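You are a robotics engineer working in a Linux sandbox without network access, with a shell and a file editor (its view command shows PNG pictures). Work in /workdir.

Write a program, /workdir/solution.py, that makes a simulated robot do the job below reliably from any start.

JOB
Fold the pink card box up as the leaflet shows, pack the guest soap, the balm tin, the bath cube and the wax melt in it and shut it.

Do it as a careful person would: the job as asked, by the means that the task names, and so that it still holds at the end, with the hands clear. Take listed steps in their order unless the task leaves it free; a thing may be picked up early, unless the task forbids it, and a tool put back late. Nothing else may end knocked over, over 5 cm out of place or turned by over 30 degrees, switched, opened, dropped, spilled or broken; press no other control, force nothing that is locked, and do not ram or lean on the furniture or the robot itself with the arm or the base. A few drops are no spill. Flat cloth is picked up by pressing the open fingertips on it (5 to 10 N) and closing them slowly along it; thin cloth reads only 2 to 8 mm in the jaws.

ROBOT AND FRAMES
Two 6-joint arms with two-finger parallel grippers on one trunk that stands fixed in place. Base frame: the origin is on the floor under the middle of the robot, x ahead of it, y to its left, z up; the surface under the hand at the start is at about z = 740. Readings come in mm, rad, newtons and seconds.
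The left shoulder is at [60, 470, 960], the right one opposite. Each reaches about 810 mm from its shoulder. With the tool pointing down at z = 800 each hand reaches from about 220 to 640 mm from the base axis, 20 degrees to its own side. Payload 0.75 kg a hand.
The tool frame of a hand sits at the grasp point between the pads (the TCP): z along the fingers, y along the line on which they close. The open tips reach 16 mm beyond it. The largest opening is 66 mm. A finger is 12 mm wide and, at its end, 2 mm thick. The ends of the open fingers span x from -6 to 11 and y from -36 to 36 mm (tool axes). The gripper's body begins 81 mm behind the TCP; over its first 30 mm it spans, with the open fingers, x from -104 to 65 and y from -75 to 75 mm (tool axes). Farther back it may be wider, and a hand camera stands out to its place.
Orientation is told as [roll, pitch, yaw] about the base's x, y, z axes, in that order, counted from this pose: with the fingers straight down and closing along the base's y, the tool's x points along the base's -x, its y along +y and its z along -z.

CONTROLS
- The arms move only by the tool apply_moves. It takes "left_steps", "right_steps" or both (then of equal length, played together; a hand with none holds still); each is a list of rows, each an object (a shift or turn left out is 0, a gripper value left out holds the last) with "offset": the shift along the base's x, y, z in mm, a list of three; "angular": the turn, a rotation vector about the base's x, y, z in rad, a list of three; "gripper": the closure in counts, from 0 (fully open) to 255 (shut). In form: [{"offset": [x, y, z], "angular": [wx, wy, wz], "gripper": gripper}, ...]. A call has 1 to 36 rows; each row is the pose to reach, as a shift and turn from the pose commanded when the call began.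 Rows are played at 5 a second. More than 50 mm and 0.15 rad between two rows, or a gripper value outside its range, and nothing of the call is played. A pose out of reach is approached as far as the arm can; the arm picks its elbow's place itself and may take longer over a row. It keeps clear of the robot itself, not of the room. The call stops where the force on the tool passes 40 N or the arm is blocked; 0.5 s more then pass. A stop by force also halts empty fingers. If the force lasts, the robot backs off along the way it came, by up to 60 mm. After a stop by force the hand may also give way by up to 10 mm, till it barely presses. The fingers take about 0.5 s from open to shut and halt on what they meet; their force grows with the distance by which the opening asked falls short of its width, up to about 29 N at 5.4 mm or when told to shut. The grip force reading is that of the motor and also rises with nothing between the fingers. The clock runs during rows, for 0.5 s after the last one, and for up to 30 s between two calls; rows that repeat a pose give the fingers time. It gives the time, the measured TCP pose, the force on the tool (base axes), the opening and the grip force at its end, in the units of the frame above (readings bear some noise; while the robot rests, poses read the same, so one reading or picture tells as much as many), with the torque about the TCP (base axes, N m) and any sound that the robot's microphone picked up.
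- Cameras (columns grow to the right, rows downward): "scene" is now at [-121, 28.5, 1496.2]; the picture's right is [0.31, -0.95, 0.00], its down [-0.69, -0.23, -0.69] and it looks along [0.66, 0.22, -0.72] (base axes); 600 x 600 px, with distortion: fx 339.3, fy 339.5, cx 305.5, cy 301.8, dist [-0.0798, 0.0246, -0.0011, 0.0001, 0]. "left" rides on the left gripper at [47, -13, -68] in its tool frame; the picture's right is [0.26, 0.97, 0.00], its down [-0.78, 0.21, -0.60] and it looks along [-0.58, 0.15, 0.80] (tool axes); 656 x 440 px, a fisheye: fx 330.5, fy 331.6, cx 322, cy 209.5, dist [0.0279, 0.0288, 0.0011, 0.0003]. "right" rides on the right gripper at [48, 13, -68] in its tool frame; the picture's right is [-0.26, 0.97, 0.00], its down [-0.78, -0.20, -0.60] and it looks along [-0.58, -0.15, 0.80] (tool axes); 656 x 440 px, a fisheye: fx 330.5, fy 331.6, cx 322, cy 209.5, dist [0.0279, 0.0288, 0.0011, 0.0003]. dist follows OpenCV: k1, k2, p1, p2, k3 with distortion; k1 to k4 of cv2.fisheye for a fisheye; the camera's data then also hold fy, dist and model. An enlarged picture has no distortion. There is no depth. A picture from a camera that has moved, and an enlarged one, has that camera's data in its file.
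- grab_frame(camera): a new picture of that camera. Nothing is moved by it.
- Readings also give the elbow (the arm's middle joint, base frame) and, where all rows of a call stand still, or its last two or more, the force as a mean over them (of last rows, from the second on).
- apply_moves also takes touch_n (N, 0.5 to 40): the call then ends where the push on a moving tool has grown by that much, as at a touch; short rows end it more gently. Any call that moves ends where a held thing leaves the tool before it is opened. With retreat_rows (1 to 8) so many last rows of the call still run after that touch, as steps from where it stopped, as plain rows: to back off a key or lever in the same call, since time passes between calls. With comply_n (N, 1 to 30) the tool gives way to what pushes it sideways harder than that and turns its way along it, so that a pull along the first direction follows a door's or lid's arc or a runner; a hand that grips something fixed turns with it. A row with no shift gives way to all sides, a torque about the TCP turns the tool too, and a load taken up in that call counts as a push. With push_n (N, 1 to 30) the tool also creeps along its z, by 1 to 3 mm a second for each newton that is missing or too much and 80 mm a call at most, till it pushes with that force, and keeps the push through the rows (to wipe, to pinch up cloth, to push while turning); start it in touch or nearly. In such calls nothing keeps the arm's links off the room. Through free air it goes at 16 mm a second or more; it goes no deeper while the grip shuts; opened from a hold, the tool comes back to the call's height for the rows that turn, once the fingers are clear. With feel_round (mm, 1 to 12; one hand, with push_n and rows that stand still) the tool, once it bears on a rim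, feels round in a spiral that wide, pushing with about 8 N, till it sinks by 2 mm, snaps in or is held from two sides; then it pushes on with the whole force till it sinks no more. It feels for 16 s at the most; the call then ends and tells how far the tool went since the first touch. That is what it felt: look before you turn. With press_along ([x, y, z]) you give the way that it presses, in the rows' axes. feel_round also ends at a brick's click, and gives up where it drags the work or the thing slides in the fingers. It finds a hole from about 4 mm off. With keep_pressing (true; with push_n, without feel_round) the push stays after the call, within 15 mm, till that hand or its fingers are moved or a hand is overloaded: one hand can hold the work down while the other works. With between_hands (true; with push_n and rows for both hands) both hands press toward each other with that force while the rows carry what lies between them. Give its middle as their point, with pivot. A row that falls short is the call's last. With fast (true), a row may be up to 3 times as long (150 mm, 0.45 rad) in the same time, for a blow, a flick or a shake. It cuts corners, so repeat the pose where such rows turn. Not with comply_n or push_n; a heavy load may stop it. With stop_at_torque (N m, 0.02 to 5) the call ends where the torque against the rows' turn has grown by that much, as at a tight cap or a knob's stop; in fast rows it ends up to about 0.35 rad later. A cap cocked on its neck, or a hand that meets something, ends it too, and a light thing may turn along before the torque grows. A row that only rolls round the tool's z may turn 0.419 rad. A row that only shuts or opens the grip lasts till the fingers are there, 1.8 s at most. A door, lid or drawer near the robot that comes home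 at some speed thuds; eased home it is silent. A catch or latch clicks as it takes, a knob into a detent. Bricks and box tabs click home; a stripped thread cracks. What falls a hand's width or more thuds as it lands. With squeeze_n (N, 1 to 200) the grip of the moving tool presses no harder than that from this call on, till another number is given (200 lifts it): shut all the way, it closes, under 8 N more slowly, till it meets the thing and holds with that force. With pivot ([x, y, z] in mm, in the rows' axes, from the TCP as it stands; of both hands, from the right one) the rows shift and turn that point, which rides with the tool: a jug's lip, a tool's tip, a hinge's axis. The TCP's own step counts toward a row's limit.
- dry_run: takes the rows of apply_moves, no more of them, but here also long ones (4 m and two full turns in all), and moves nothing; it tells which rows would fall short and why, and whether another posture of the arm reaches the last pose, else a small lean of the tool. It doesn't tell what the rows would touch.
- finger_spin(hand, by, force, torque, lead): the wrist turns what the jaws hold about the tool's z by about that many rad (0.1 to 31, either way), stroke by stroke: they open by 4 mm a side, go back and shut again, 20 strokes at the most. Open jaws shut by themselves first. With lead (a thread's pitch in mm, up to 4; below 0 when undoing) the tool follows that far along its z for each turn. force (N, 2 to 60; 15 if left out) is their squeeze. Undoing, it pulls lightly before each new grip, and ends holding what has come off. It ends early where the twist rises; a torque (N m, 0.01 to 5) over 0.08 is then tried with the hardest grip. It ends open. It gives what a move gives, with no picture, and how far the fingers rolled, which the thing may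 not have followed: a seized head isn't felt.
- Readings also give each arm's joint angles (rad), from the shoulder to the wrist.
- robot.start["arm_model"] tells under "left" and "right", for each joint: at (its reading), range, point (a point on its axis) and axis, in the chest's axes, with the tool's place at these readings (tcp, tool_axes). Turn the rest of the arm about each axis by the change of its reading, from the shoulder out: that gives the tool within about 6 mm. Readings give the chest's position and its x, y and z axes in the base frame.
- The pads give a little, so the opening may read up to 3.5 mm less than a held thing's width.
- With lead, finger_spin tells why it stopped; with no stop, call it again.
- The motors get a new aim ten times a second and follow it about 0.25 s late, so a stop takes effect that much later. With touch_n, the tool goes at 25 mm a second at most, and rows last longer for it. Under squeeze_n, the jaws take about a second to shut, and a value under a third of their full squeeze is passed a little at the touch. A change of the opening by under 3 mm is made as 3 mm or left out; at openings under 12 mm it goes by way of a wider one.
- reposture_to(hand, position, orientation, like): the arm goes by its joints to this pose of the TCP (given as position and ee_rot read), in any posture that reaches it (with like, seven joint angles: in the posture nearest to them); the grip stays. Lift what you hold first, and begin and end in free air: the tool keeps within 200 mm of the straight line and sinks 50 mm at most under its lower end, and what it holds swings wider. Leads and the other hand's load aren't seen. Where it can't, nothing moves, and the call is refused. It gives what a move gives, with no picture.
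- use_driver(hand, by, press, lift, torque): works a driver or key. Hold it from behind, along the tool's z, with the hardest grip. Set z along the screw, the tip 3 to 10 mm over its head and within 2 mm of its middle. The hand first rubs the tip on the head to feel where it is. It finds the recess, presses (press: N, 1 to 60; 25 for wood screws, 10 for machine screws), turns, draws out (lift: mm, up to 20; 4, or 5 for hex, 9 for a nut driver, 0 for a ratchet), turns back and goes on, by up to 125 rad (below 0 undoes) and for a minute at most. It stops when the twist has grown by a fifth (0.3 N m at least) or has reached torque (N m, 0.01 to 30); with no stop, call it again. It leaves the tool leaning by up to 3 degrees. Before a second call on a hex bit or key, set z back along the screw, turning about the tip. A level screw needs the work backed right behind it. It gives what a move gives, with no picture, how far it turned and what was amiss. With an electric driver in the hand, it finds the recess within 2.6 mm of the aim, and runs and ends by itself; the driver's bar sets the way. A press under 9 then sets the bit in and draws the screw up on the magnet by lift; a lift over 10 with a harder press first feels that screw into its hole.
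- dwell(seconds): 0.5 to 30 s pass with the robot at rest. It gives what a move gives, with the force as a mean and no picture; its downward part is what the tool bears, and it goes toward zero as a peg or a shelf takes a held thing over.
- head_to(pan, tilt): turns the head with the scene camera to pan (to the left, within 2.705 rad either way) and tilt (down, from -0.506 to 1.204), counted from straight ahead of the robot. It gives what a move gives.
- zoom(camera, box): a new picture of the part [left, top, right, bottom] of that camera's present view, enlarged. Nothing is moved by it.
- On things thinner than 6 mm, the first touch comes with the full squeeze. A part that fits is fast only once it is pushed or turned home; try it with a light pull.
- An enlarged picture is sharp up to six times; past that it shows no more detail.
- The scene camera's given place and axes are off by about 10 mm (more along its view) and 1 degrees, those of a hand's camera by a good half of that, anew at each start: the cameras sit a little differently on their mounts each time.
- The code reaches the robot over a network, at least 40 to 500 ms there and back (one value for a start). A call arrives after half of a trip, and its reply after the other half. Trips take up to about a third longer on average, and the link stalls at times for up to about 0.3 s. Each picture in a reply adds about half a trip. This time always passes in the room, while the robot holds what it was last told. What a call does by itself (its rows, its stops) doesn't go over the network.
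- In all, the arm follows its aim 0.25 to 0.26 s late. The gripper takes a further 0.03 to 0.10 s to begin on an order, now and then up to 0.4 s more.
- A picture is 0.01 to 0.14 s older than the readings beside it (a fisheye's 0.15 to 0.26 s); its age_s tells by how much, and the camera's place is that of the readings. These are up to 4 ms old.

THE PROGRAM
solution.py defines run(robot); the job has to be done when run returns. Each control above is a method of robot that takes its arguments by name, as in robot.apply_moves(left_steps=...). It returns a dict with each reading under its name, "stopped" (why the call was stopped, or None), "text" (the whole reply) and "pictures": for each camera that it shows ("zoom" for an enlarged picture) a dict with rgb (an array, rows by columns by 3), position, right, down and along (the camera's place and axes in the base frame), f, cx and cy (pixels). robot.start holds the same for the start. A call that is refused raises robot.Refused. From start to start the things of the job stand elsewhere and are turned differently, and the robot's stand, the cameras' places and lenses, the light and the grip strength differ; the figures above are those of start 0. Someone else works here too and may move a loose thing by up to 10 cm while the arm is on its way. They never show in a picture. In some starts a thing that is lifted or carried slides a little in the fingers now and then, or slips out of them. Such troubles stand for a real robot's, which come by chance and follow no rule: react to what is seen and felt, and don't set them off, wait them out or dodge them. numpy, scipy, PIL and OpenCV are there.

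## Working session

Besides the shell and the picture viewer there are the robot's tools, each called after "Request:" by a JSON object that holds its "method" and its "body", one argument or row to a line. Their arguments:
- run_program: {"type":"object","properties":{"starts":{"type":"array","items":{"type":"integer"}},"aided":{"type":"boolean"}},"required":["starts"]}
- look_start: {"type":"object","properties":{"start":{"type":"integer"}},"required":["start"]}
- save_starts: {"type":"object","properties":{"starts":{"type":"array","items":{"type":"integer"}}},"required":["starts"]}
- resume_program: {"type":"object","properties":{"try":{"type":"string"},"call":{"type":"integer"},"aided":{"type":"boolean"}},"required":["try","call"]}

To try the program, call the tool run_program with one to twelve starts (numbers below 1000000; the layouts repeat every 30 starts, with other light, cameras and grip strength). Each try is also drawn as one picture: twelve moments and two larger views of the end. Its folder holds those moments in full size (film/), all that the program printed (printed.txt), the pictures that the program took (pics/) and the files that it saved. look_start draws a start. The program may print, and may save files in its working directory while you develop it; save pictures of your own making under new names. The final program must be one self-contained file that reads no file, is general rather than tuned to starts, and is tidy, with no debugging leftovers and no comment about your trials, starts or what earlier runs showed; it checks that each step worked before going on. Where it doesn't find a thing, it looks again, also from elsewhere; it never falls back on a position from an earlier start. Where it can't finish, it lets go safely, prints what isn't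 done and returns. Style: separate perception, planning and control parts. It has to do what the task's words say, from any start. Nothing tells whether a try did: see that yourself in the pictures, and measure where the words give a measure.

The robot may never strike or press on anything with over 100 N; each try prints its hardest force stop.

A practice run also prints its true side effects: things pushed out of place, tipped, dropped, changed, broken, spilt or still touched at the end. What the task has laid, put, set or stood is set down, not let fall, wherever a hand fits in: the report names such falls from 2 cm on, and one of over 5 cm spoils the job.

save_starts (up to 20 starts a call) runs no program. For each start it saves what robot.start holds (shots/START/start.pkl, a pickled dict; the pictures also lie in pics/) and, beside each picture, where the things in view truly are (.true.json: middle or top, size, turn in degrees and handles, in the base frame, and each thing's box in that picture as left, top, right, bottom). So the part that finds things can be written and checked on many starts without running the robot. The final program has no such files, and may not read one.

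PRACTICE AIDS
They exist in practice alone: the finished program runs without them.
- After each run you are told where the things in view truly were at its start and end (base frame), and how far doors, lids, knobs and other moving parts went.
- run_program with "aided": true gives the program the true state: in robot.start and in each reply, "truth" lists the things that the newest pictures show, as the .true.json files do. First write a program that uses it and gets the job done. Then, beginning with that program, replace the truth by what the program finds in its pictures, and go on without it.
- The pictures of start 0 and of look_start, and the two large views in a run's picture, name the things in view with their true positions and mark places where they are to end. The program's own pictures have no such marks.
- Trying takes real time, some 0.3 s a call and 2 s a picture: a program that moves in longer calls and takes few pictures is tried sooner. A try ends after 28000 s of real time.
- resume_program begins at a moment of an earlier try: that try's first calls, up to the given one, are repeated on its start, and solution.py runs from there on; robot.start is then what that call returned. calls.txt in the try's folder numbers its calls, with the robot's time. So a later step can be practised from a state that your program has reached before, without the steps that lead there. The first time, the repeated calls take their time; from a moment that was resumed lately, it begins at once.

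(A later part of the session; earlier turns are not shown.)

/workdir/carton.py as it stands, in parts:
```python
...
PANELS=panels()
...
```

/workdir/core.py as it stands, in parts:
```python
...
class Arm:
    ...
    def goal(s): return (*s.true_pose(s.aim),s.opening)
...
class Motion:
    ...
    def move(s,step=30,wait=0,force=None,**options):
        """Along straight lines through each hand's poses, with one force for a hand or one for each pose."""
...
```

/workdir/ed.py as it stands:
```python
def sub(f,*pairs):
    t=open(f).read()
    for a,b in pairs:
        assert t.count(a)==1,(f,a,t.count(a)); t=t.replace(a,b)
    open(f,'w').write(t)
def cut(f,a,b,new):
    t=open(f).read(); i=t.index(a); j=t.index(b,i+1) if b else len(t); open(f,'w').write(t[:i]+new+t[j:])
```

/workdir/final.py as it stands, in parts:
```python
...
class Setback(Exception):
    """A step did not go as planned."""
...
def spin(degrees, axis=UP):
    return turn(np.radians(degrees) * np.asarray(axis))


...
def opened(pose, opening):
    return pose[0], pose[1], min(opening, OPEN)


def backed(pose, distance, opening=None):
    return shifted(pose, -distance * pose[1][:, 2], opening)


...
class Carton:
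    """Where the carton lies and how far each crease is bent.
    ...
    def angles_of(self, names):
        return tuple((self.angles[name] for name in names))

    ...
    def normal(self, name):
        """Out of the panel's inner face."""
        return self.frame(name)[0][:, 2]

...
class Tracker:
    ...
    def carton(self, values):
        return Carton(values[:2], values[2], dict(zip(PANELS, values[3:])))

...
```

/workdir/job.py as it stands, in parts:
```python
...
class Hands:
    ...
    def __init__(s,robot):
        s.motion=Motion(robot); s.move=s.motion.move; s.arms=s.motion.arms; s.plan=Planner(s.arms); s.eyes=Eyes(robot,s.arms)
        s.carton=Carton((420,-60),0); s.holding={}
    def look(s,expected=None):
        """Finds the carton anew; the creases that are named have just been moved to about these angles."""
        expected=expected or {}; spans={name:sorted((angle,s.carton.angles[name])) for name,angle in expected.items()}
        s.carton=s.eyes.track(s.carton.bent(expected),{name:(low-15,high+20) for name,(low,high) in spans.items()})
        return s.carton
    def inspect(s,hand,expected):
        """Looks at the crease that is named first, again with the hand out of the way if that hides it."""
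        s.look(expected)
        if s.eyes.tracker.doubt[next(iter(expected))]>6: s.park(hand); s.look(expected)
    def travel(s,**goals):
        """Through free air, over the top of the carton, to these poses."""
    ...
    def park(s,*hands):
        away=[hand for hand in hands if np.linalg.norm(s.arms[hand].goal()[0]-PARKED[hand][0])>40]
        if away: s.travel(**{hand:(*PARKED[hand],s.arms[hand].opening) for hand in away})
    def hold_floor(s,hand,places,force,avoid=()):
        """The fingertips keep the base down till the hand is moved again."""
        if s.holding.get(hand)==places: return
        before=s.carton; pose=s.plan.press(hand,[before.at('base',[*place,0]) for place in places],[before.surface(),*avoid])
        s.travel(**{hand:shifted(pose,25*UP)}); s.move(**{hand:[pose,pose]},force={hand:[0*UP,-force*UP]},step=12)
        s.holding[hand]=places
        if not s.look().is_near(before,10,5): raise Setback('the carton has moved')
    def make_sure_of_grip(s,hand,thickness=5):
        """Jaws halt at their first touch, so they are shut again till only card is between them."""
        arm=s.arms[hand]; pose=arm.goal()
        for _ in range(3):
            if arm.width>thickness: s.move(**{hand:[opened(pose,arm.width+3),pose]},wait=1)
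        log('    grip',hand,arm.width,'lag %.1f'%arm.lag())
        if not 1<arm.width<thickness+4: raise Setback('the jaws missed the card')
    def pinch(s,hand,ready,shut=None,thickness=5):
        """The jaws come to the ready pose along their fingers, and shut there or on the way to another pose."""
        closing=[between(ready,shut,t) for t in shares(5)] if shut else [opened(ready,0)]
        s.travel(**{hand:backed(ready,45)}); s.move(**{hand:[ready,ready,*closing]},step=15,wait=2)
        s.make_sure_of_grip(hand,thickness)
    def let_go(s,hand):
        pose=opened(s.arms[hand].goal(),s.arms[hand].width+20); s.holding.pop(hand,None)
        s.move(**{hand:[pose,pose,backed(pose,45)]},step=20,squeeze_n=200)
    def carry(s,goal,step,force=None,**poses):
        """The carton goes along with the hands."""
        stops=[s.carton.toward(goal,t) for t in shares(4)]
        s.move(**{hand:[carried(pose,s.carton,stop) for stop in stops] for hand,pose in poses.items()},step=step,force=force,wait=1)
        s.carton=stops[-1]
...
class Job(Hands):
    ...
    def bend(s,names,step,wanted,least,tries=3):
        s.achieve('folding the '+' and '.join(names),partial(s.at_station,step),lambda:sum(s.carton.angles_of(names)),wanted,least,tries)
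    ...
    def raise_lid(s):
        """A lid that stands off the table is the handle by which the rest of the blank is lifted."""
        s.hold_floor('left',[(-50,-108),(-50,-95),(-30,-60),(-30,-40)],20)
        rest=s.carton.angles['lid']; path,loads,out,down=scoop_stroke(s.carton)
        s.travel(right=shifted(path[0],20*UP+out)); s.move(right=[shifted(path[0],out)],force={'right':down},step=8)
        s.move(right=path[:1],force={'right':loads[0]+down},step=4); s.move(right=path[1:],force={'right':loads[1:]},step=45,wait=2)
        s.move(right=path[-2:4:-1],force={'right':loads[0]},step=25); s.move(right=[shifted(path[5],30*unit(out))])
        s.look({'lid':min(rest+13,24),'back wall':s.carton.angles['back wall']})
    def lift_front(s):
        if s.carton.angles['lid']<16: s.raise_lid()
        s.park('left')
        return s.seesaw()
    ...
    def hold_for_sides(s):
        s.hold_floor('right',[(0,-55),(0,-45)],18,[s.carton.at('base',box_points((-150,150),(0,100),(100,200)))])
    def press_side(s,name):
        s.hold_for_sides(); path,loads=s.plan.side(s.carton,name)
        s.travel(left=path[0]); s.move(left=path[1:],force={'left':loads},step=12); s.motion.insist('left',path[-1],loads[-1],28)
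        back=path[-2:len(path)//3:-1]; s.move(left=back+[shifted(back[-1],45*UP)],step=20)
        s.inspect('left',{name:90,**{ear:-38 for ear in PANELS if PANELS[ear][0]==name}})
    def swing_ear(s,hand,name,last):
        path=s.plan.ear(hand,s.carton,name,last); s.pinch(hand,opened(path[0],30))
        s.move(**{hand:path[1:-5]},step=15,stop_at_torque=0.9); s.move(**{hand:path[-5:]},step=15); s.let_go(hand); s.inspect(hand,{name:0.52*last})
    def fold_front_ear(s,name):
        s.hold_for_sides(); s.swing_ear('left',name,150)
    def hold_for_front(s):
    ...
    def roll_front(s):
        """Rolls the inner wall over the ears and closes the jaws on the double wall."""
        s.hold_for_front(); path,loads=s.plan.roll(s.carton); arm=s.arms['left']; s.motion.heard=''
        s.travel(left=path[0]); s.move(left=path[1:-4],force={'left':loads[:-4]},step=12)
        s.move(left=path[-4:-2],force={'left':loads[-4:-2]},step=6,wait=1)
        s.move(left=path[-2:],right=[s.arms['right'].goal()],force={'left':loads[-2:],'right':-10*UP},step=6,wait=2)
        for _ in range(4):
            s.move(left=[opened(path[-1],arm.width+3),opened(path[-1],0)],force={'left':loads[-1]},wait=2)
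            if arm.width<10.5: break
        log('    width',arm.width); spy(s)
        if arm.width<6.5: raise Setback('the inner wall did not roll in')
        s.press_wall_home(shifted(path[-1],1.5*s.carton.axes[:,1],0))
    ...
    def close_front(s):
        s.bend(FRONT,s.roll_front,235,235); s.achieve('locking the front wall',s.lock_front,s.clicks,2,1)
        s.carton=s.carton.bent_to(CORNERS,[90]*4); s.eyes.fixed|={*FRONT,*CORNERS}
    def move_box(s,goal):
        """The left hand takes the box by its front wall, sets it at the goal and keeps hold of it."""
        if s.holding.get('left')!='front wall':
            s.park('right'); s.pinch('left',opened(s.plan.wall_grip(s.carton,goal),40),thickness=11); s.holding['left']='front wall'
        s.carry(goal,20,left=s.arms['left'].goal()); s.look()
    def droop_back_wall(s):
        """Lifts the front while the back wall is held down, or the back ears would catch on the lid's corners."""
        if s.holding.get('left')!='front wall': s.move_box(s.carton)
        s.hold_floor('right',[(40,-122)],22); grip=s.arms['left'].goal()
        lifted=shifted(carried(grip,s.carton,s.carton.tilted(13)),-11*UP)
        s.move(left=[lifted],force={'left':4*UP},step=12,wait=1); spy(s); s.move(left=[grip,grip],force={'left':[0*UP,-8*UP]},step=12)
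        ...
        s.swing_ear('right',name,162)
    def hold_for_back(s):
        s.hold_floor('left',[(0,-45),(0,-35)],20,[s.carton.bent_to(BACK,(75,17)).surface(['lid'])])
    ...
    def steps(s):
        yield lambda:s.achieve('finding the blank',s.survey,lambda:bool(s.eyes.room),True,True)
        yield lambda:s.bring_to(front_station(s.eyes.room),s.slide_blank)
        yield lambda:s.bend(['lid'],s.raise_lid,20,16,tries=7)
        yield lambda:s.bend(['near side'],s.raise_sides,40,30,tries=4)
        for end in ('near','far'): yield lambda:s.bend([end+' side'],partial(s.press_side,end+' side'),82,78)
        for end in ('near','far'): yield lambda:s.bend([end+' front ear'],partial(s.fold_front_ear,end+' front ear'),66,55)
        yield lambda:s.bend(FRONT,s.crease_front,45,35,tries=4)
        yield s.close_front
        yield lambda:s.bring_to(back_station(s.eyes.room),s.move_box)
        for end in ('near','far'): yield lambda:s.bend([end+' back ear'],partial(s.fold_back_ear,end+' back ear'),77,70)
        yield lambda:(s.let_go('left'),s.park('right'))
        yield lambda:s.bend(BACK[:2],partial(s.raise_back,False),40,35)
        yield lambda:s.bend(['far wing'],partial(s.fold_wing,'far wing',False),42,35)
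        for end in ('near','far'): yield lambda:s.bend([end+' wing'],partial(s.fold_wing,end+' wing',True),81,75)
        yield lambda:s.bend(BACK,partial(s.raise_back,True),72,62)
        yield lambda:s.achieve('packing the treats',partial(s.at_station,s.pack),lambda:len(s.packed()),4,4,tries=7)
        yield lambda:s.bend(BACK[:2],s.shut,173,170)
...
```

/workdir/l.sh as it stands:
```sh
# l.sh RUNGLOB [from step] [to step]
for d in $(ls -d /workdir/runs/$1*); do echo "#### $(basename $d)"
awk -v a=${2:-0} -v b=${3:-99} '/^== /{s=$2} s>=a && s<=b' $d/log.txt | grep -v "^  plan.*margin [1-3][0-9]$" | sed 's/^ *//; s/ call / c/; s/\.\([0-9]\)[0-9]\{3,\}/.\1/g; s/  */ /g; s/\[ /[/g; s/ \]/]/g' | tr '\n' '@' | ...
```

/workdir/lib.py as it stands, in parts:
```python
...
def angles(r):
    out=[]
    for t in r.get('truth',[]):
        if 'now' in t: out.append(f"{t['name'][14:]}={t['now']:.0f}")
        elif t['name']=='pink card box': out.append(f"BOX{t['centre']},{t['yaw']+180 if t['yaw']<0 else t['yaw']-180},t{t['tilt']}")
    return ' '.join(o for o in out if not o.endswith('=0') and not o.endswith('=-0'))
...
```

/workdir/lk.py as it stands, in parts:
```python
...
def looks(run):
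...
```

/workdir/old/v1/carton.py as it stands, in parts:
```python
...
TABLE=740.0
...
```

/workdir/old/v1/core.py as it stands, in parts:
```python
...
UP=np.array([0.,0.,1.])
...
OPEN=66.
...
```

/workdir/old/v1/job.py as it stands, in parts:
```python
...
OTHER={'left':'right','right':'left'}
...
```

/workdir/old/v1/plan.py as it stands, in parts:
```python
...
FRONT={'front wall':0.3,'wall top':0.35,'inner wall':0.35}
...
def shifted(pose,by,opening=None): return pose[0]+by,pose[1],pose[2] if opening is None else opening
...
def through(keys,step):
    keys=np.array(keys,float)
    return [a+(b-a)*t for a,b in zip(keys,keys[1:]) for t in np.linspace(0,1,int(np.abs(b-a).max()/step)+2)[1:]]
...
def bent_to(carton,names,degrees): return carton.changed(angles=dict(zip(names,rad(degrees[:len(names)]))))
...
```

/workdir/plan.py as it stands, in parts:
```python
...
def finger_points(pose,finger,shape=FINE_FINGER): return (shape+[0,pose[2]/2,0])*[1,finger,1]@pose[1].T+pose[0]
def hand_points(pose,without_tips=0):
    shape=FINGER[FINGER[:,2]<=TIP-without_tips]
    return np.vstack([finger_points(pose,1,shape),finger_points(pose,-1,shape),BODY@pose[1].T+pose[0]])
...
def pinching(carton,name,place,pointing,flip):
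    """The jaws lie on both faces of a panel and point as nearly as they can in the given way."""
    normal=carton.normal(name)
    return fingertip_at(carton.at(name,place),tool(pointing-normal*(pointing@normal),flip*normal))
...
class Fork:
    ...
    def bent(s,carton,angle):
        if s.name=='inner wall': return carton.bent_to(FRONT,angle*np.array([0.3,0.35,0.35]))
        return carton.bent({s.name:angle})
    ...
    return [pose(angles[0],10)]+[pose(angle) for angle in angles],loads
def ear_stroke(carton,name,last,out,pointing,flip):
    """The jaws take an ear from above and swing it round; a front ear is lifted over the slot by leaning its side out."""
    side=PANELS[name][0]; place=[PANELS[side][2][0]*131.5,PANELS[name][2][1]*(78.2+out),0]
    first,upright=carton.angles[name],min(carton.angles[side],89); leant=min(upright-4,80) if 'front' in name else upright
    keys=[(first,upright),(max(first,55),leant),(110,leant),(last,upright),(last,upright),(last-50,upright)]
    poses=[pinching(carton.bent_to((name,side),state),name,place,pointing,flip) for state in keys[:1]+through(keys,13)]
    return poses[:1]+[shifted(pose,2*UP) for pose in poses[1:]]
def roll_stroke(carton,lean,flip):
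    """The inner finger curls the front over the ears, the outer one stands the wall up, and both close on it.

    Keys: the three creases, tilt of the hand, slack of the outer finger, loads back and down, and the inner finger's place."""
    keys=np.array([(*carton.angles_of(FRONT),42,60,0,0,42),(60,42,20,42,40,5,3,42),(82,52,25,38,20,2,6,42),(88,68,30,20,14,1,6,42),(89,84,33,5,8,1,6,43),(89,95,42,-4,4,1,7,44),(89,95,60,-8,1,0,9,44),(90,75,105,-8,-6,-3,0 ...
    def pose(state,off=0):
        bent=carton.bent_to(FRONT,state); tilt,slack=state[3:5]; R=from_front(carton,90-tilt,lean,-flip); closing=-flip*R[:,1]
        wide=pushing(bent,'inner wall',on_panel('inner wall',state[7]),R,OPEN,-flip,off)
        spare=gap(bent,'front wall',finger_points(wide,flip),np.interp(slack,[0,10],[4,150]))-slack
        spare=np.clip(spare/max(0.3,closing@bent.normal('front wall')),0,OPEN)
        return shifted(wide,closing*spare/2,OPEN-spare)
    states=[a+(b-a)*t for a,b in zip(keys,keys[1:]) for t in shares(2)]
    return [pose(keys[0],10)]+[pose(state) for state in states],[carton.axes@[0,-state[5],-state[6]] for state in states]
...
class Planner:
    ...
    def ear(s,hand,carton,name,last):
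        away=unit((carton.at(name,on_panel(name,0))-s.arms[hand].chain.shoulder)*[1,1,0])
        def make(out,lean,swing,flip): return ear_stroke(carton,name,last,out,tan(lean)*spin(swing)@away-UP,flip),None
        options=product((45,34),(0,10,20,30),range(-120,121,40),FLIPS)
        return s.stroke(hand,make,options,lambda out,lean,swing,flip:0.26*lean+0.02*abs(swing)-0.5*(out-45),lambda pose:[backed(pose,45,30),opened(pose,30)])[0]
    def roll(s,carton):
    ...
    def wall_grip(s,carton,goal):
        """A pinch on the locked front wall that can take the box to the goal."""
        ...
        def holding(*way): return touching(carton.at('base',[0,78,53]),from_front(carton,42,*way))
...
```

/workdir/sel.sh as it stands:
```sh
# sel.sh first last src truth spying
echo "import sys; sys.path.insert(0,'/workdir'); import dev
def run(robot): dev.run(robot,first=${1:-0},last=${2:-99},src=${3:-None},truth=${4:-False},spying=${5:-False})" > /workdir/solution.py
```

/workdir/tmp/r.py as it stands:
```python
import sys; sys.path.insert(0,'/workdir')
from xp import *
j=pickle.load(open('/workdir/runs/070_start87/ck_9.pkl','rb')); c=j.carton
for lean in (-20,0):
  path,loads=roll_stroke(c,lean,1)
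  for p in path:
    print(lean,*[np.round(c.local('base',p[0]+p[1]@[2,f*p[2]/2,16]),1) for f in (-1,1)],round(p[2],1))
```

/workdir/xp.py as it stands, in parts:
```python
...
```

View /workdir/tmp/a.png

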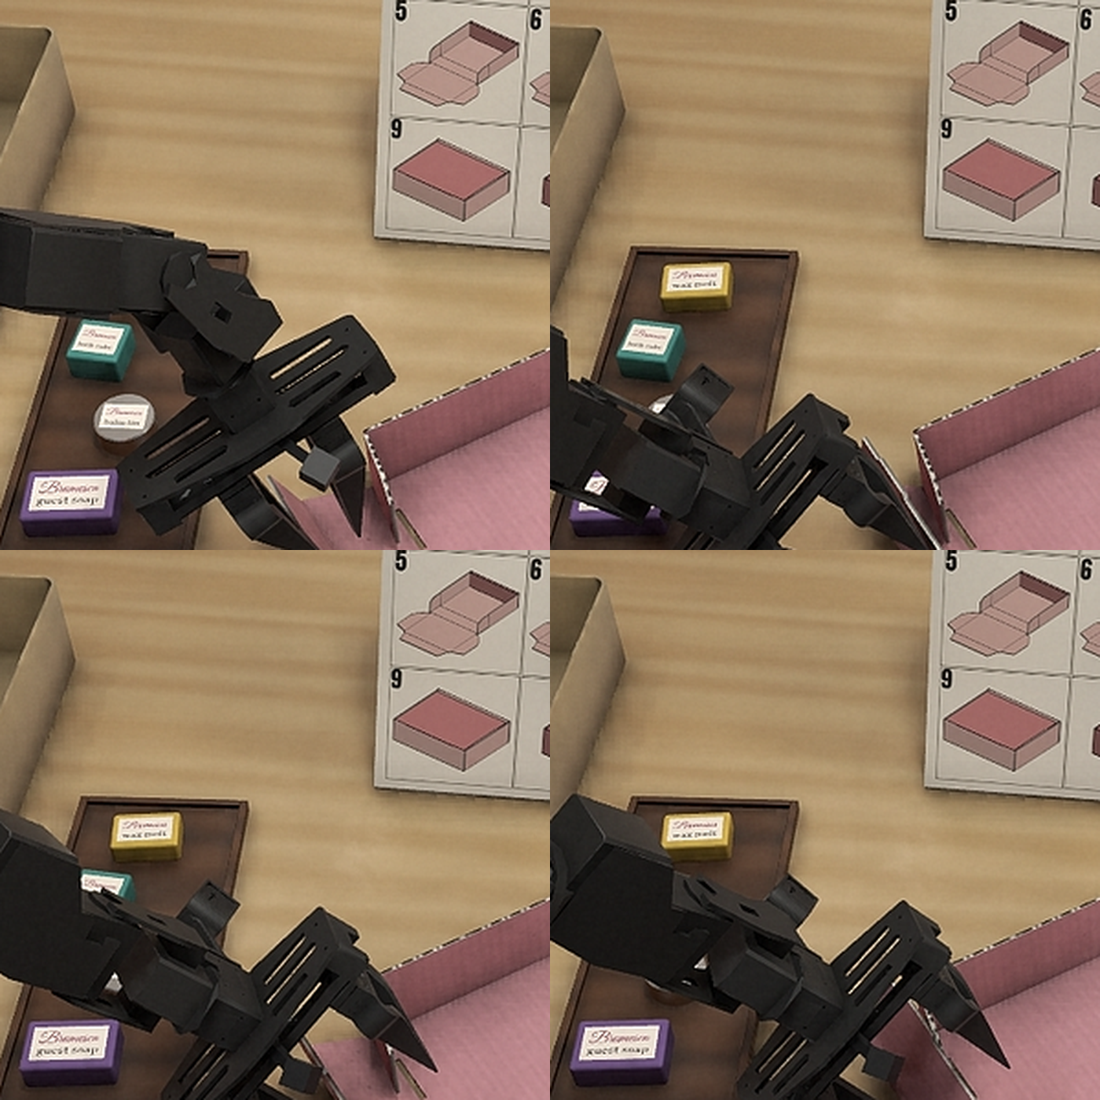

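```bash
cd /workdir && cat ed.py && python3 - <<'E'
from ed import *
sub('plan.py',
("(*carton.angles_of(FRONT),42,60,0,0,42),(60,42,20,42,40,5,3,42),(82,52,25,38,20,2,6,42),(88,68,30,20,14,1,6,42)","(*carton.angles_of(FRONT),42,60,0,0,31),(60,48,14,42,40,5,3,33),(82,55,22,38,20,2,6,38),(88,68,30,20,14,1,6,41)"),
("""        spare=np.clip(spare/max(0.3,closing@bent.normal('front wall')),0,OPEN)
""","""        too_low=(TABLE+9-finger_points(wide,flip)[:,2].min())/max(0.3,closing[2])
        spare=np.clip(max(spare/max(0.3,closing@bent.normal('front wall')),too_low),0,OPEN)
"""))
sub('job.py',
("s.carton=Carton((420,-60),0); s.holding={}","s.carton=Carton((420,-60),0); s.holding={}; s.weight=0"),
("        s.holding[hand]=places\n","        s.holding[hand]=places; s.weight=force\n"),
("    def make_sure_of_grip(",'''    def work(s,hand,path,loads,step):
        """A stroke whose sideways push is taken up by the hand that holds the base."""
        holder=OTHER[hand]; reactions=[-s.weight*UP-load*[0.6,0.6,0] for load in loads]
        s.move(**{hand:path,holder:[s.arms[holder].goal()]},force={hand:loads,holder:reactions},step=step)
    def make_sure_of_grip('''),
("if s.carton.angles['lid']<16: s.raise_lid()","if s.carton.angles['lid']<11: s.raise_lid()"),
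("s.hold_floor('right',[(0,-55),(0,-45)],18,","s.hold_floor('right',[(0,-55),(0,-45)],21,"),
("s.move(left=path[1:],force={'left':loads},step=12); s.motion.insist","s.work('left',path[1:],loads,12); s.motion.insist"),
("s.move(left=back+[shifted(back[-1],45*UP)],step=20)","s.work('left',back+[shifted(back[-1],45*UP)],[0*UP],20)"),
("""        s.travel(left=path[0]); s.move(left=path[1:-4],force={'left':loads[:-4]},step=12)
""","""        s.travel(left=path[0]); s.move(left=path[1:3],force={'left':loads[:2]},step=12)
        if s.look(dict(zip(FRONT,(60,48,14)))).angles['front wall']<42: raise Setback('the finger slipped off the inner wall')
        s.move(left=path[3:-4],force={'left':loads[2:-4]},step=12)
"""))
E
python3 tmp/r.py | head -8; bash sel.sh 9 99 "'070_start87'" False False
```

```text
def sub(f,*pairs):
    t=open(f).read()
    for a,b in pairs:
        assert t.count(a)==1,(f,a,t.count(a)); t=t.replace(a,b)
    open(f,'w').write(t)
def cut(f,a,b,new):
    t=open(f).read(); i=t.index(a); j=t.index(b,i+1) if b else len(t); open(f,'w').write(t[:i]+new+t[j:])
-20 [  0.  160.9  45.1] [ -0.  199.   10.7] 51.3
-20 [  0.  123.7  72. ] [  0.  172.8  27.8] 66.0
-20 [ 0.  91.  81.1] [  0.  140.   36.9] 66.0
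-20 [ 0.  69.4 79.6] [  0.  119.9  37.2] 66.0
-20 [-0.  49.3 72.3] [  0.  101.3  31.7] 66.0
-20 [-0.  41.4 63.4] [-0.  99.1 31.4] 66.0
-20 [ 0.  35.7 53.1] [ 0.  97.8 30.5] 66.0
-20 [ 0.  34.8 44.6] [ 0.  95.2 31.2] 61.9
```

Request:
{"method": "resume_program", "body": {
  "try": "070_start87",
  "call": 180,
  "aided": true
}}

```text
start 87: the program ran to its end; ended at 634 s after 104 calls; force stops 0; side effects: none; picture: runs/072_start87/film.png
truly, at the start (base frame, mm): pink card box middle [432.0, -16.0, 741.0], turned -171.0 degrees; guest soap middle [401.0, 275.0, 757.0], turned -85.0 degrees; pink card box inside top [433.0, -18.0, 743.0], turned -171.0 degrees; balm tin middle [469.0, 254.0, 755.0], turned -89.0 degrees; bath cube middle [535.0, 286.0, 758.0], turned -96.0 degrees; wax melt middle [603.0, 268.0, 755.0], turned -83.0 degrees; pink card box right side middle [312.0, -36.0, 741.0], turned to -0.0 degrees (shut 90.0, open 0.0); pink card box right front ear middle [295.0, 71.0, 741.0], turned to -0.0 degrees (shut 90.0, open 0.0); pink card box right back ear middle [329.0, -141.0, 741.0], turned to 0.0 degrees (shut 90.0, open 0.0); pink card box inner wall middle [407.0, 146.0, 741.0], turned to -0.0 degrees (shut 90.0, open 0.0); pink card box front wall middle [416.0, 89.0, 741.0], turned to -0.0 degrees (shut 90.0, open 0.0); pink card box back wall middle [449.0, -122.0, 741.0], turned to -0.0 degrees (shut 90.0, open 0.0); pink card box wall top middle [411.0, 118.0, 741.0], turned to -0.0 degrees (shut 90.0, open 0.0); treat tray middle [501.0, 261.0, 745.0], turned -89.0 degrees; pink card box right lid wing middle [355.0, -244.0, 741.0], turned to 0.0 degrees (shut 90.0, open 0.0); pink card box lid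 middle [465.0, -223.0, 741.0], turned to 0.0 degrees (shut 90.0, open 0.0)
truly, at the end (base frame, mm): pink card box middle [369.0, 59.0, 741.0], turned -162.0 degrees; guest soap middle [401.0, 275.0, 757.0], turned -85.0 degrees; pink card box inside top [370.0, 57.0, 743.0], turned -162.0 degrees; balm tin middle [469.0, 254.0, 755.0], turned -89.0 degrees; bath cube middle [535.0, 286.0, 758.0], turned -96.0 degrees; wax melt middle [603.0, 268.0, 755.0], turned -83.0 degrees; pink card box lid flap middle [461.0, -223.0, 803.0], turned to 0.9 degrees (shut 90.0, open 0.0); treat tray middle [501.0, 261.0, 745.0], turned -89.0 degrees; pink card box right lid wing middle [328.0, -174.0, 771.0], turned to 0.1 degrees (shut 90.0, open 0.0); pink card box wall top middle [345.0, 133.0, 793.0], turned to 74.4 degrees (shut 90.0, open 0.0); pink card box front wall middle [344.0, 136.0, 767.0], turned to 89.7 degrees (shut 90.0, open 0.0); pink card box inner wall middle [346.0, 130.0, 769.0], turned to 104.5 degrees (shut 90.0, open 0.0); pink card box right front ear middle [280.0, 112.0, 768.0], turned to 89.7 degrees (shut 90.0, open 0.0); pink card box lid middle [433.0, -136.0, 770.0], turned to 16.3 degrees (shut 90.0, open 0.0); purple t-shirt middle [675.0, 494.0, 780.0], its own corners (two of the hem, then the upper outer ends) [[671.0, 414.0, 746.0], [652.0, 489.0, 745.0], [773.0, 510.0, 745.0], [602.0, 433.0, 747.0]], the middle of its top edge [727.0, 584.0, 745.0], 17% lying open; blue jeans middle [681.0, -565.0, 780.0], its own corners (two of the hem, then the upper outer ends) [[550.0, -588.0, 785.0], [656.0, -664.0, 769.0], [760.0, -664.0, 746.0], [707.0, -566.0, 750.0]], the middle of its top edge [765.0, -579.0, 745.0], 22% lying open
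truly, parts that move: pink card box right side turns from 90 (shut) to 0 (open) degrees: -0 at the start, -0 to 91.5 on the way, 88.5 at the end; pink card box right front ear turns from 90 (shut) to 0 (open) degrees: -0 at the start, -0 to 97.7 on the way, 89.7 at the end; pink card box right back ear turns from 90 (shut) to 0 (open) degrees: 0 at the start, -36.3 to 3.2 on the way, -9.2 at the end; pink card box inner wall turns from 90 (shut) to 0 (open) degrees: -0 at the start, -0 to 110.9 on the way, 104.5 at the end; pink card box front wall turns from 90 (shut) to 0 (open) degrees: -0 at the start, -0 to 90.8 on the way, 89.7 at the end; pink card box back wall turns from 90 (shut) to 0 (open) degrees: -0 at the start, -0.2 to 6.1 on the way, 3.3 at the end; pink card box wall top turns from 90 (shut) to 0 (open) degrees: -0 at the start, -0 to 91.7 on the way, 74.4 at the end; pink card box right lid wing turns from 90 (shut) to 0 (open) degrees: 0 at the start, 0 to 0.1 on the way, 0.1 at the end
```

```bash
cd /workdir && bash l.sh 072 | cut -c1-3000; python3 lk.py 072 4 400
```

```text
#### 072_start87
== 9 c180 t 0 ; 184 (401,-34,34.2) F=50 T=48 ERR T-16  ; text: stopped in row 3 (left hand): the held thing left the tool; the commanded pose is now the measured one ; !! SETBACK stopped in row 3 (left hand): the held thing left the tool; the commanded pose is now the measured one ; 192 (406,-36,33.1) F=46 T=57 I=19 ffe=90 nfe=89 ERR T+10  ; 195 (406,-36,33.1) ERR I-12 ffe+12 nfe+8  ; 198 (406,-35,33.1) F=52 T=48 I=14 ERR I-17 ffe+11 nfe+7  ; width 9.5 ; width 10.5  ; width 10.5  ; 210 (408,-34,32.9) F=73 T=84 I=104 fs=89 ns=88 ERR F-17 T+12 q0.90 ; grip left 8.2 lag 2.0 ; text: heard: click, click ; width 9.2 heard: click, click ; 216 (408,-33,32.9) ERR F-16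 
== 10 c216 t 476.1 ; grip left 8.2 lag 1.4 ; 222 (410,-1,-21.5) F=90 T=80 I=100 
== 11 c222 t 487.0 ; 225 (410,-1,-21.8) B=0  ; grip right 1.7 lag 1.1 ; text: stopped in row 13 (right hand): the torque grew by the amount asked; the commanded pose is now the measured one ; !! SETBACK stopped in row 13 (right hand): the torque grew by the amount asked; the commanded pose is now the measured one ; 240 (339,73,31.6) B=5 nbe=-17  ; grip left 8.2 lag 1.0 ; 244 (413,-2,-21.7)  ; 247 (414,-3,-21.7) B=0  ; grip right 1.7 lag 0.7 ; text: stopped in row 11 (right hand): the torque grew by the amount asked; the commanded pose is now the measured one ; !! SETBACK stopped in row 11 (right hand): the torque grew by the amount asked; the commanded pose is now the measured one ; 260 (369,61,16.0) B=3 nbe=-0  ; grip left 8.2 lag 1.7 ; 264 (414,-2,-21.2) nbe=-9  ; 267 (414,-2,-21.3) B=0  ; grip right 2.0 lag 1.3 ; text: stopped in row 8 (right hand): the torque grew by the amount asked; the commanded pose is now the measured one ; !! SETBACK stopped in row 8 (right hand): the torque grew by the amount asked; the commanded pose is now the measured one ; 280 (367,62,18.5) B=5 ERR d(-1.6,-0.5,0.2)  ; !! UNFINISHED folding the near back ear
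```

View /workdir/tmp/a.png

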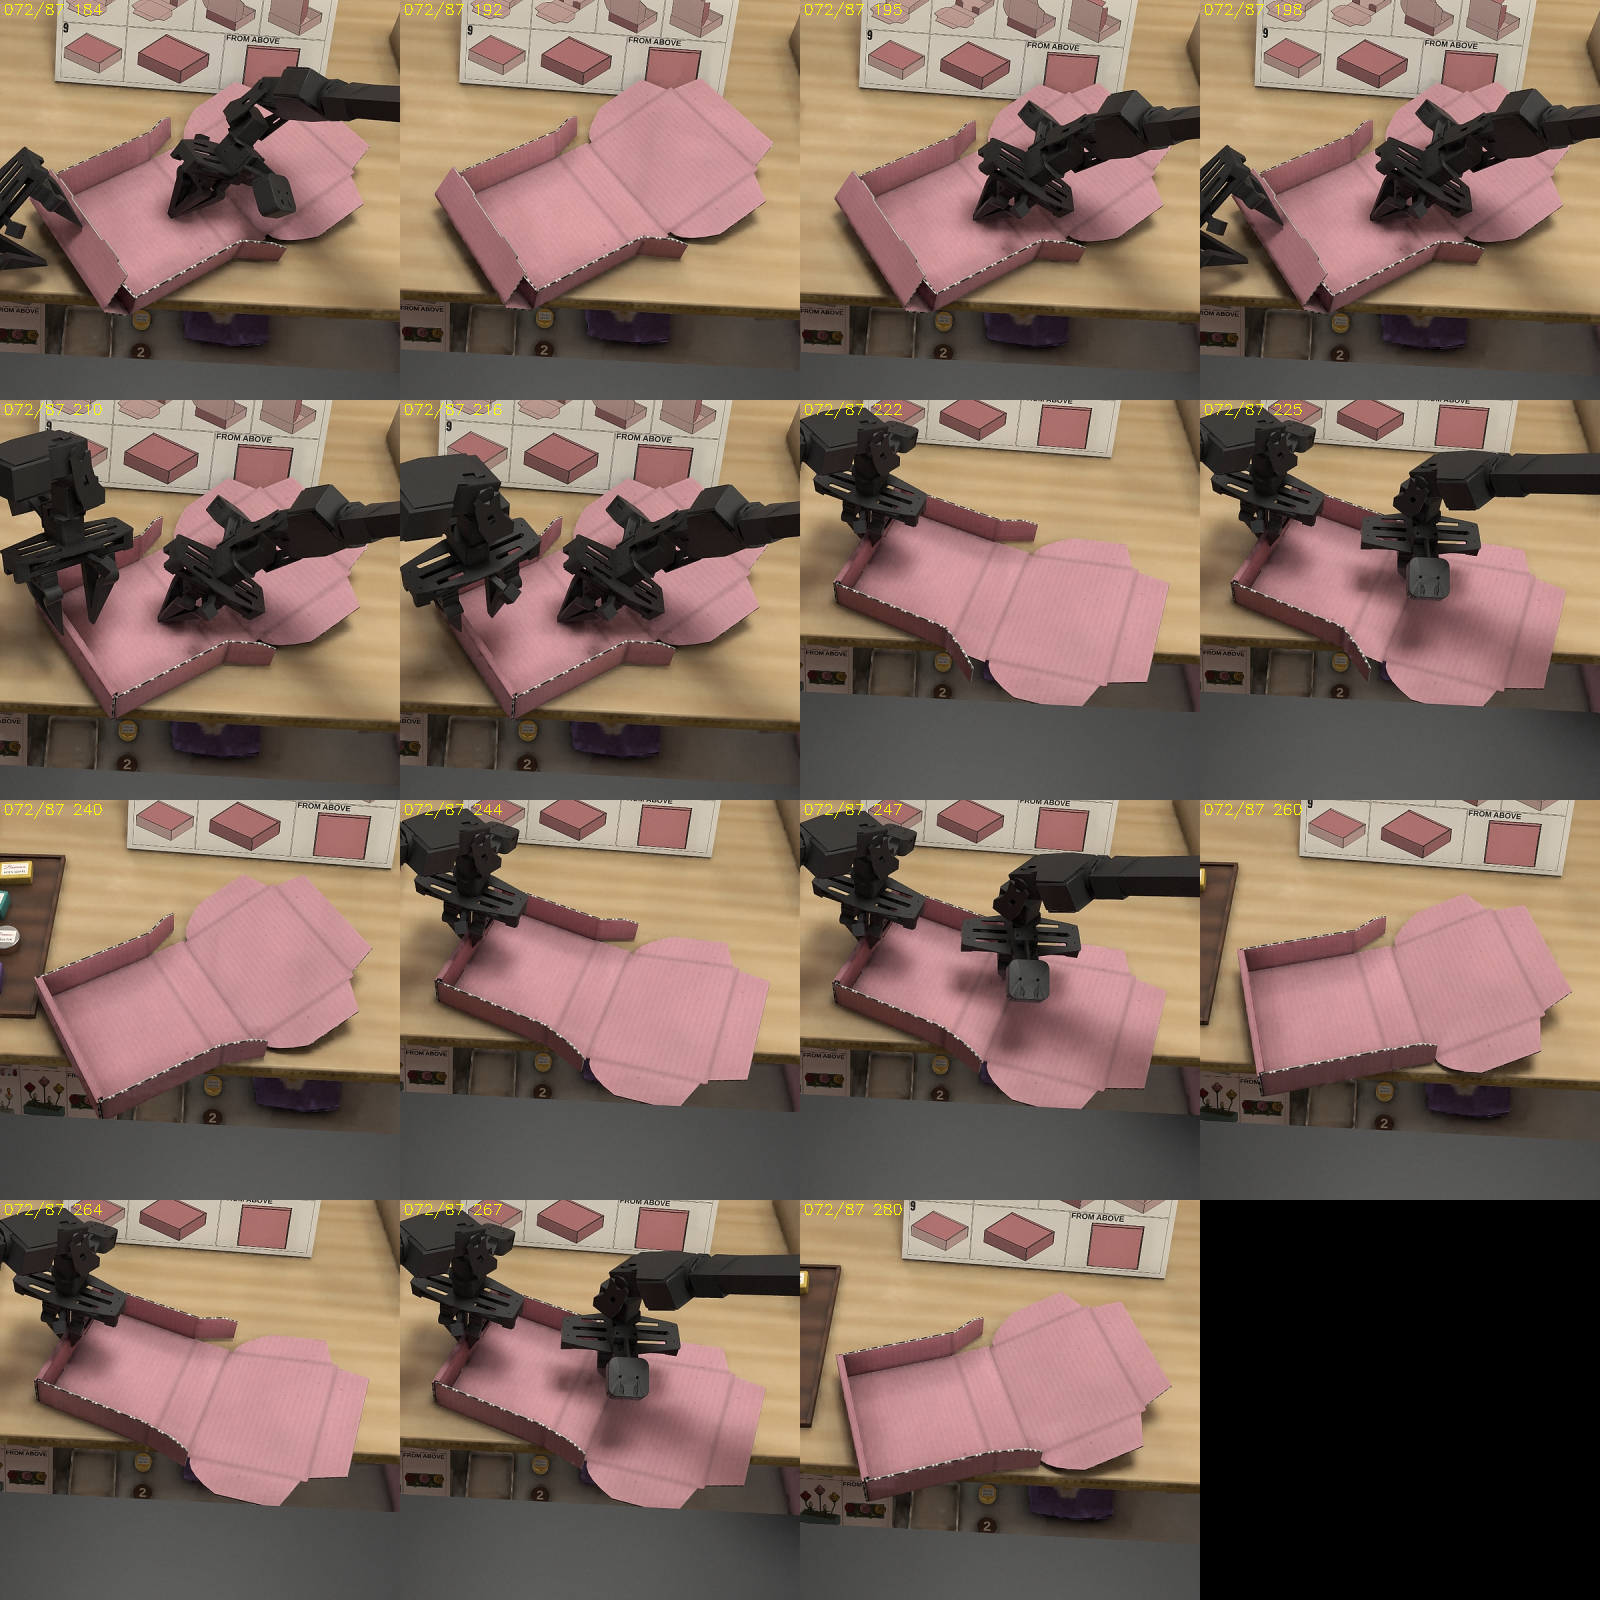

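```bash
cd /workdir && cat runs/068*/log.txt | cut -c1-200 | head -50; sed -n 1,8p runs/072_start87/calls.txt; sed -n '180,192p' runs/072_start87/calls.txt; for d in runs/067_start* runs/070*; do echo -n "$d: "; awk '/^== /{s=$2} s==2' $d/log.txt | grep "plan left" | tr '\n' ' '; echo; done; python3 - <<'E'
import sys; sys.path.insert(0,'/workdir')
from lk import *
for run in ('063_start14','065','067','070'):
    last=None
    for L in looks(run):
        if L['true'] is None: continue
        if L['dir']!=last: print('\n',L['dir'],end=': '); last=L['dir']; p=None
        a=L['true'].angles; v=(round(a['back wall'],1),round(a['lid']))
        if a['near back ear']<20 and (p is None or abs(v[0]-p[0])>.6 or abs(v[1]-p[1])>4): print(L['n'],v,end=' '); p=v
E
```

```text
== 10 call 154 t 0
  plan left (0, -1) margin 30
    grip left 8.4 lag 1.6
    161 (411,-2,-21.7) T=80 I=100  
== 11 call 161 t 377.8
  plan right (0, 30, 30, 270) margin 7
    164 (413,-3,-22.3) B=-0 ERR d(2.3,-0.9,-0.6)  
  plan left (45, 10, 0, 1) margin 30
    grip left 2.0 lag 0.9
    170 (413,-2,-22.3) nbe=80  
== 12 call 170 t 406.4
  plan left (0, 38, 60, 180) margin 11
    174 (414,-2,-22.2)  ERR d(1.7,-0.6,-0.1)  
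  plan right (45, 0, 0, 1) margin 28
    grip right 2.0 lag 0.9
  text: stopped in row 16 (right hand): the held thing left the tool; the commanded pose is now the measured one
  !! SETBACK stopped in row 16 (right hand): the held thing left the tool; the commanded pose is now the measured one
    185 (404,9,-16.2) B=3 fbe=-11 nbe=82  
  plan left (0, 38, 60, 180) margin 8
    189 (405,9,-16.4) B=-0 fbe=-9  
  plan right (45, 10, 0, 1) margin 30
    grip right 2.0 lag 4.0
  text: stopped in row 14 (right hand): the arm was blocked; the commanded pose is now the measured one
  !! SETBACK stopped in row 14 (right hand): the arm was blocked; the commanded pose is now the measured one
    198 (394,28,-8.6) B=3 fbe=-5  
  plan left (0, -1) margin 30
    grip left 8.4 lag 1.5
    203 (410,-3,-22.0)   
  plan left (0, 38, 60, 180) margin 11
    208 (413,-4,-22.3)  ERR d(2.8,-1.0,-0.0) tilt-4 q0.88
  plan right (45, 0, 0, 1) margin 30
    grip right 0.0 lag 1.7
  !! SETBACK the jaws missed the card
    216 (407,-4,-26.1) B=3 fbe=5   nw~
!! UNFINISHED folding the far back ear
1 4.3 s apply_moves
2 5.4 s head_to
3 5.5 s grab_frame
4 6.0 s zoom
5 14.2 s apply_moves
6 16.2 s apply_moves
7 16.2 s grab_frame
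8 21.0 s apply_moves
180 411.3 s zoom
181 414.7 s apply_moves
182 415.6 s apply_moves
183 417.6 s apply_moves
184 417.6 s zoom
185 421.8 s apply_moves
186 423.3 s apply_moves
187 424.9 s apply_moves
188 425.9 s apply_moves
189 429.9 s apply_moves
190 431.5 s apply_moves
191 436.9 s apply_moves
192 436.9 s zoom
runs/067_start31:   plan left (0, 30, 30, 90) margin 30 
runs/067_start45:   plan left (0, 30, 30, 90) margin 30 
runs/067_start50:   plan left (1, 30, 30, 90) margin 30 
runs/067_start57:   plan left (0, 30, 30, 90) margin 30 
runs/070_start33:   plan left (2, 30, 30, 90) margin 30 
runs/070_start87:   plan left (3, 30, 30, 90) margin 30 

 063_start14: 39 (0.0, 0) 49 (0.1, 10) 56 (0.1, 23) 62 (-2.5, 12) 69 (-0.1, 20) 137 (-2.5, 10) 145 (0.4, 18) 170 (-1.2, 18) 
 065_start12: 39 (0.0, 0) 55 (0.1, 7) 62 (2.5, 20) 68 (0.9, 10) 75 (2.0, 20) 77 (3.0, 20) 85 (2.2, 18) 127 (1.5, 18) 152 (1.5, 10) 160 (3.3, 18) 
 065_start2: 39 (0.0, 0) 63 (1.3, 23) 69 (-0.2, 11) 76 (0.6, 20) 78 (1.7, 20) 88 (0.8, 21) 141 (0.4, 10) 149 (2.2, 18) 171 (0.9, 18) 
 067_start31: 36 (0.0, 0) 58 (0.1, 24) 64 (-2.6, 11) 72 (-0.4, 20) 133 (-2.4, 11) 138 (-1.8, 16) 141 (-2.4, 10) 
 067_start45: 41 (0.0, 0) 56 (0.1, 19) 63 (0.1, 25) 69 (-2.5, 11) 76 (-0.7, 20) 86 (-0.0, 22) 128 (-2.4, 10) 136 (0.2, 18) 158 (-0.6, 18) 
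 067_start50: 40 (0.0, 0) 56 (0.1, 8) 63 (1.0, 22) 69 (-0.3, 10) 77 (0.5, 20) 79 (1.6, 20) 87 (1.0, 19) 109 (0.3, 19) 115 (0.9, 19) 127 (0.2, 9) 135 (1.7, 18) 157 (0.8, 18) 
 067_start57: 42 (0.0, 0) 59 (3.8, 19) 65 (1.6, 8) 73 (2.6, 20) 75 (4.2, 20) 83 (2.8, 17) 121 (0.9, 9) 129 (2.8, 18) 148 (3.5, 18) 
 070_start33: 39 (0.0, 0) 54 (0.1, 18) 61 (0.1, 24) 67 (-2.4, 12) 75 (-0.2, 20) 124 (-2.4, 11) 132 (1.0, 18) 137 (0.1, 18) 163 (-1.0, 18) 166 (0.3, 19) 
 070_start87: 48 (0.0, 0) 58 (0.1, 7) 65 (2.2, 21) 71 (0.7, 9) 79 (1.7, 20) 81 (3.2, 20) 89 (1.9, 12) 110 (0.2, 11) 120 (0.9, 12) 161 (2.9, 18) 167 (0.9, 7) 175 (2.2, 18) 215 (3.0, 16) 
```

```bash
cd /workdir && python3 - <<'E'
from ed import *
cut('plan.py','def ear_stroke(','def roll_stroke(','''def ear_stroke(carton,name,last,out,pointing,flip):
    """The jaws take an ear from above and swing it round.

    A front ear is got over the slot by leaning its side out, a back ear over the lid's corner by a pull upward.
    Keys: ear, side, rise of the hand and load upward."""
    side=PANELS[name][0]; place=[PANELS[side][2][0]*131.5,PANELS[name][2][1]*(78.2+out),0]
    first,upright=carton.angles[name],min(carton.angles[side],89); leant=min(upright-4,80)
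    keys=[(first,upright,0,0)]
    if 'front' in name: keys+=[(max(first,55),leant,2,0),(110,leant,2,0)]
    elif first<20: keys+=[(first+5,upright,4,7),(25,upright,4,7),(50,upright,2,0)]
    keys+=[(last,upright,2,0),(last,upright,2,0),(last-50,upright,2,0)]; states=keys[:1]+through(keys,13)
    path=[shifted(pinching(carton.bent_to((name,side),state),name,place,pointing,flip),state[2]*UP) for state in states]
    return path,[state[3]*UP for state in states]
''')
sub('plan.py',("tan(lean)*spin(swing)@away-UP,flip),None","tan(lean)*spin(swing)@away-UP,flip)"),
("lambda pose:[backed(pose,45,30),opened(pose,30)])[0]","lambda pose:[backed(pose,45,30),opened(pose,30)])"))
cut('job.py','    def swing_ear(','    def fold_front_ear(','''    def swing_ear(s,hand,name,last):
        path,loads=s.plan.ear(hand,s.carton,name,last); s.pinch(hand,opened(path[0],30))
        s.move(**{hand:path[1:-5]},force={hand:loads[1:-5]},step=15,stop_at_torque=0.9); s.move(**{hand:path[-5:]},step=15)
        s.let_go(hand); s.inspect(hand,{name:0.52*last})
''')
cut('job.py','    def move_box(','    def hold_for_back(','''    def move_box(s,goal):
        """The left hand takes the box by its front wall and sets it at the goal."""
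        s.park('right'); s.pinch('left',opened(s.plan.wall_grip(s.carton,goal),40),thickness=11)
        s.carry(goal,20,left=s.arms['left'].goal()); s.let_go('left'); s.look()
    def fold_back_ear(s,name):
        """The other hand keeps the back wall down."""
        hand,aside=('left',1) if 'near' in name else ('right',-1); s.park('right')
        swept=[hand_points(pose) for pose in s.plan.ear(hand,s.carton,name,162)[0]]
        s.hold_floor(OTHER[hand],[(aside*across,-122) for across in (20,35,50,65)],22,swept); s.swing_ear(hand,name,162)
''')
sub('job.py',("yield lambda:(s.let_go('left'),s.park('right'))","yield lambda:s.park('right')"),("s.bend(FRONT,s.roll_front,235,235);","s.bend(FRONT,s.roll_front,235,235,tries=4);"))
E
cat fall.sh; cat fake.py; python3 fake.py 27 2>&1 | tail -5; awk '/^== /{s=$2} s>=10 && s<=14' log.txt 2>/dev/null | cut -c1-150
```

```text
export OMP_NUM_THREADS=1 OPENBLAS_NUM_THREADS=1; cd /workdir
python3 fake.py $(seq 0 2 28) > tmp/fa.txt 2>&1 &
python3 fake.py $(seq 1 2 29) > tmp/fb.txt 2>&1; wait; cat tmp/fa.txt tmp/fb.txt | sort -n | cut -c1-200 | sed 's/ cpu [0-9]*//'
# offline dry run with a perfectly tracking arm (checks reach and typos):  fake.py LAYOUT...
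import sys,pickle,os; sys.path.insert(0,'/workdir')
import dev,job,geo
from dev import *
from core import *
from scipy.spatial.transform import Rotation as Rot
class Fake:
    fake=1; wall=0
    class Refused(Exception): pass
    def __init__(s,n):
        s.start=pickle.load(open(f'/workdir/shots/{n}/start.pkl','rb')); s.r=dict(s.start,text='',stopped=None,time_s=0)
        s.a={h:Arm(h,s.start) for h in HANDS}; s.cmd={h:s.a[h].sent for h in HANDS}; s.soft=0
    def apply_moves(s,**k):
        s.soft=k.get('squeeze_n',s.soft)
        for h in HANDS:
            if h+'_steps' not in k: continue
            p0,R0=s.cmd[h]; a=s.a[h]; row=k[h+'_steps'][-1]; p,R=p0+row['offset'],turn(row['angular'])@R0; a.q=a.chain.inverse(p,R)
            assert all(0<=r['gripper']<=255 for r in k[h+'_steps'])
            s.cmd[h]=(p,R); a.q=a.q+SAG*a.chain.weight(a.q); q=np.zeros(7); q[JOINTS]=a.q; p,R=a.chain.forward(a.q)[:2]
            s.r[h+'_joint angles']=q; s.r[h+'_position']=p; s.r[h+'_ee_rot']=Rot.from_matrix(R@DOWNWARD.T).as_euler('xyz'); s.r[h+'_width']=max(38 if s.soft==16 else 8.5 if Fake.wall and h=='left' else 2,66*(1-row['gripper']/255)); n=len(k[h+'_steps'])
        s.r['time_s']=round(s.r['time_s']+.2*n+.8,1)
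        return dict(s.r,text='heard: click, click' if s.soft==9 else '')
    def dwell(s,**k): return dict(s.r)
ROLL=Job.roll_front
def layout(n):
    import json
    st=pickle.load(open(f'/workdir/shots/{n}/start.pkl','rb')); L=pickle.load(open('/workdir/tmp/layouts2.pkl','rb')); return L[n]
def dry(n,last=99):
    blank,room,treats=layout(n)
    def survey(s): s.park(*HANDS); s.carton=blank; s.eyes.room=room; s.plan.obstacles=room.obstacles; s.eyes.treats=dict(treats); [s.plan.tour(h,blank) for h in HANDS]
    Fake.wall=0
    if os.environ.get('S2'): x,y,th=eval(os.environ['S2']); job.back_station=lambda room:Carton((x,min(y,room.tray_right-150)),th)
    def roll(s): Fake.wall=1; ROLL(s)
    Job.roll_front=roll; Job.survey=survey; DevEyes.find_treats=lambda s,c:0; DevEyes.spot_treats=lambda *a:1
    geo._log=None; dev.run(Fake(n),last=last)
if __name__=='__main__':
    for n in map(int,sys.argv[1:]):
        os.makedirs(f'/workdir/tmp/f{n}',exist_ok=True); os.chdir(f'/workdir/tmp/f{n}'); t=time.time()
        try: dry(n)
        except Exception: traceback.print_exc()
        step=0; out=[]
        for l in open('log.txt'):
            w=l.split()
            if w[0]=='==': step=w[1]; T=w[-1]
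            elif w[0]=='plan' and int(w[-1])<int(os.environ.get('M',8)): out.append(f'{step}{w[1][0]}:{w[-1]}')
            elif w[0]=='!!': out.append(f"{step}:{' '.join(w[1:])}".replace('SETBACK the ','').replace(' hand has',''))
        print(n,'T',T,'cpu %.0f'%(time.time()-t),' | '.join(dict.fromkeys(out)),flush=True)
27 T 574.2 cpu 7 
```

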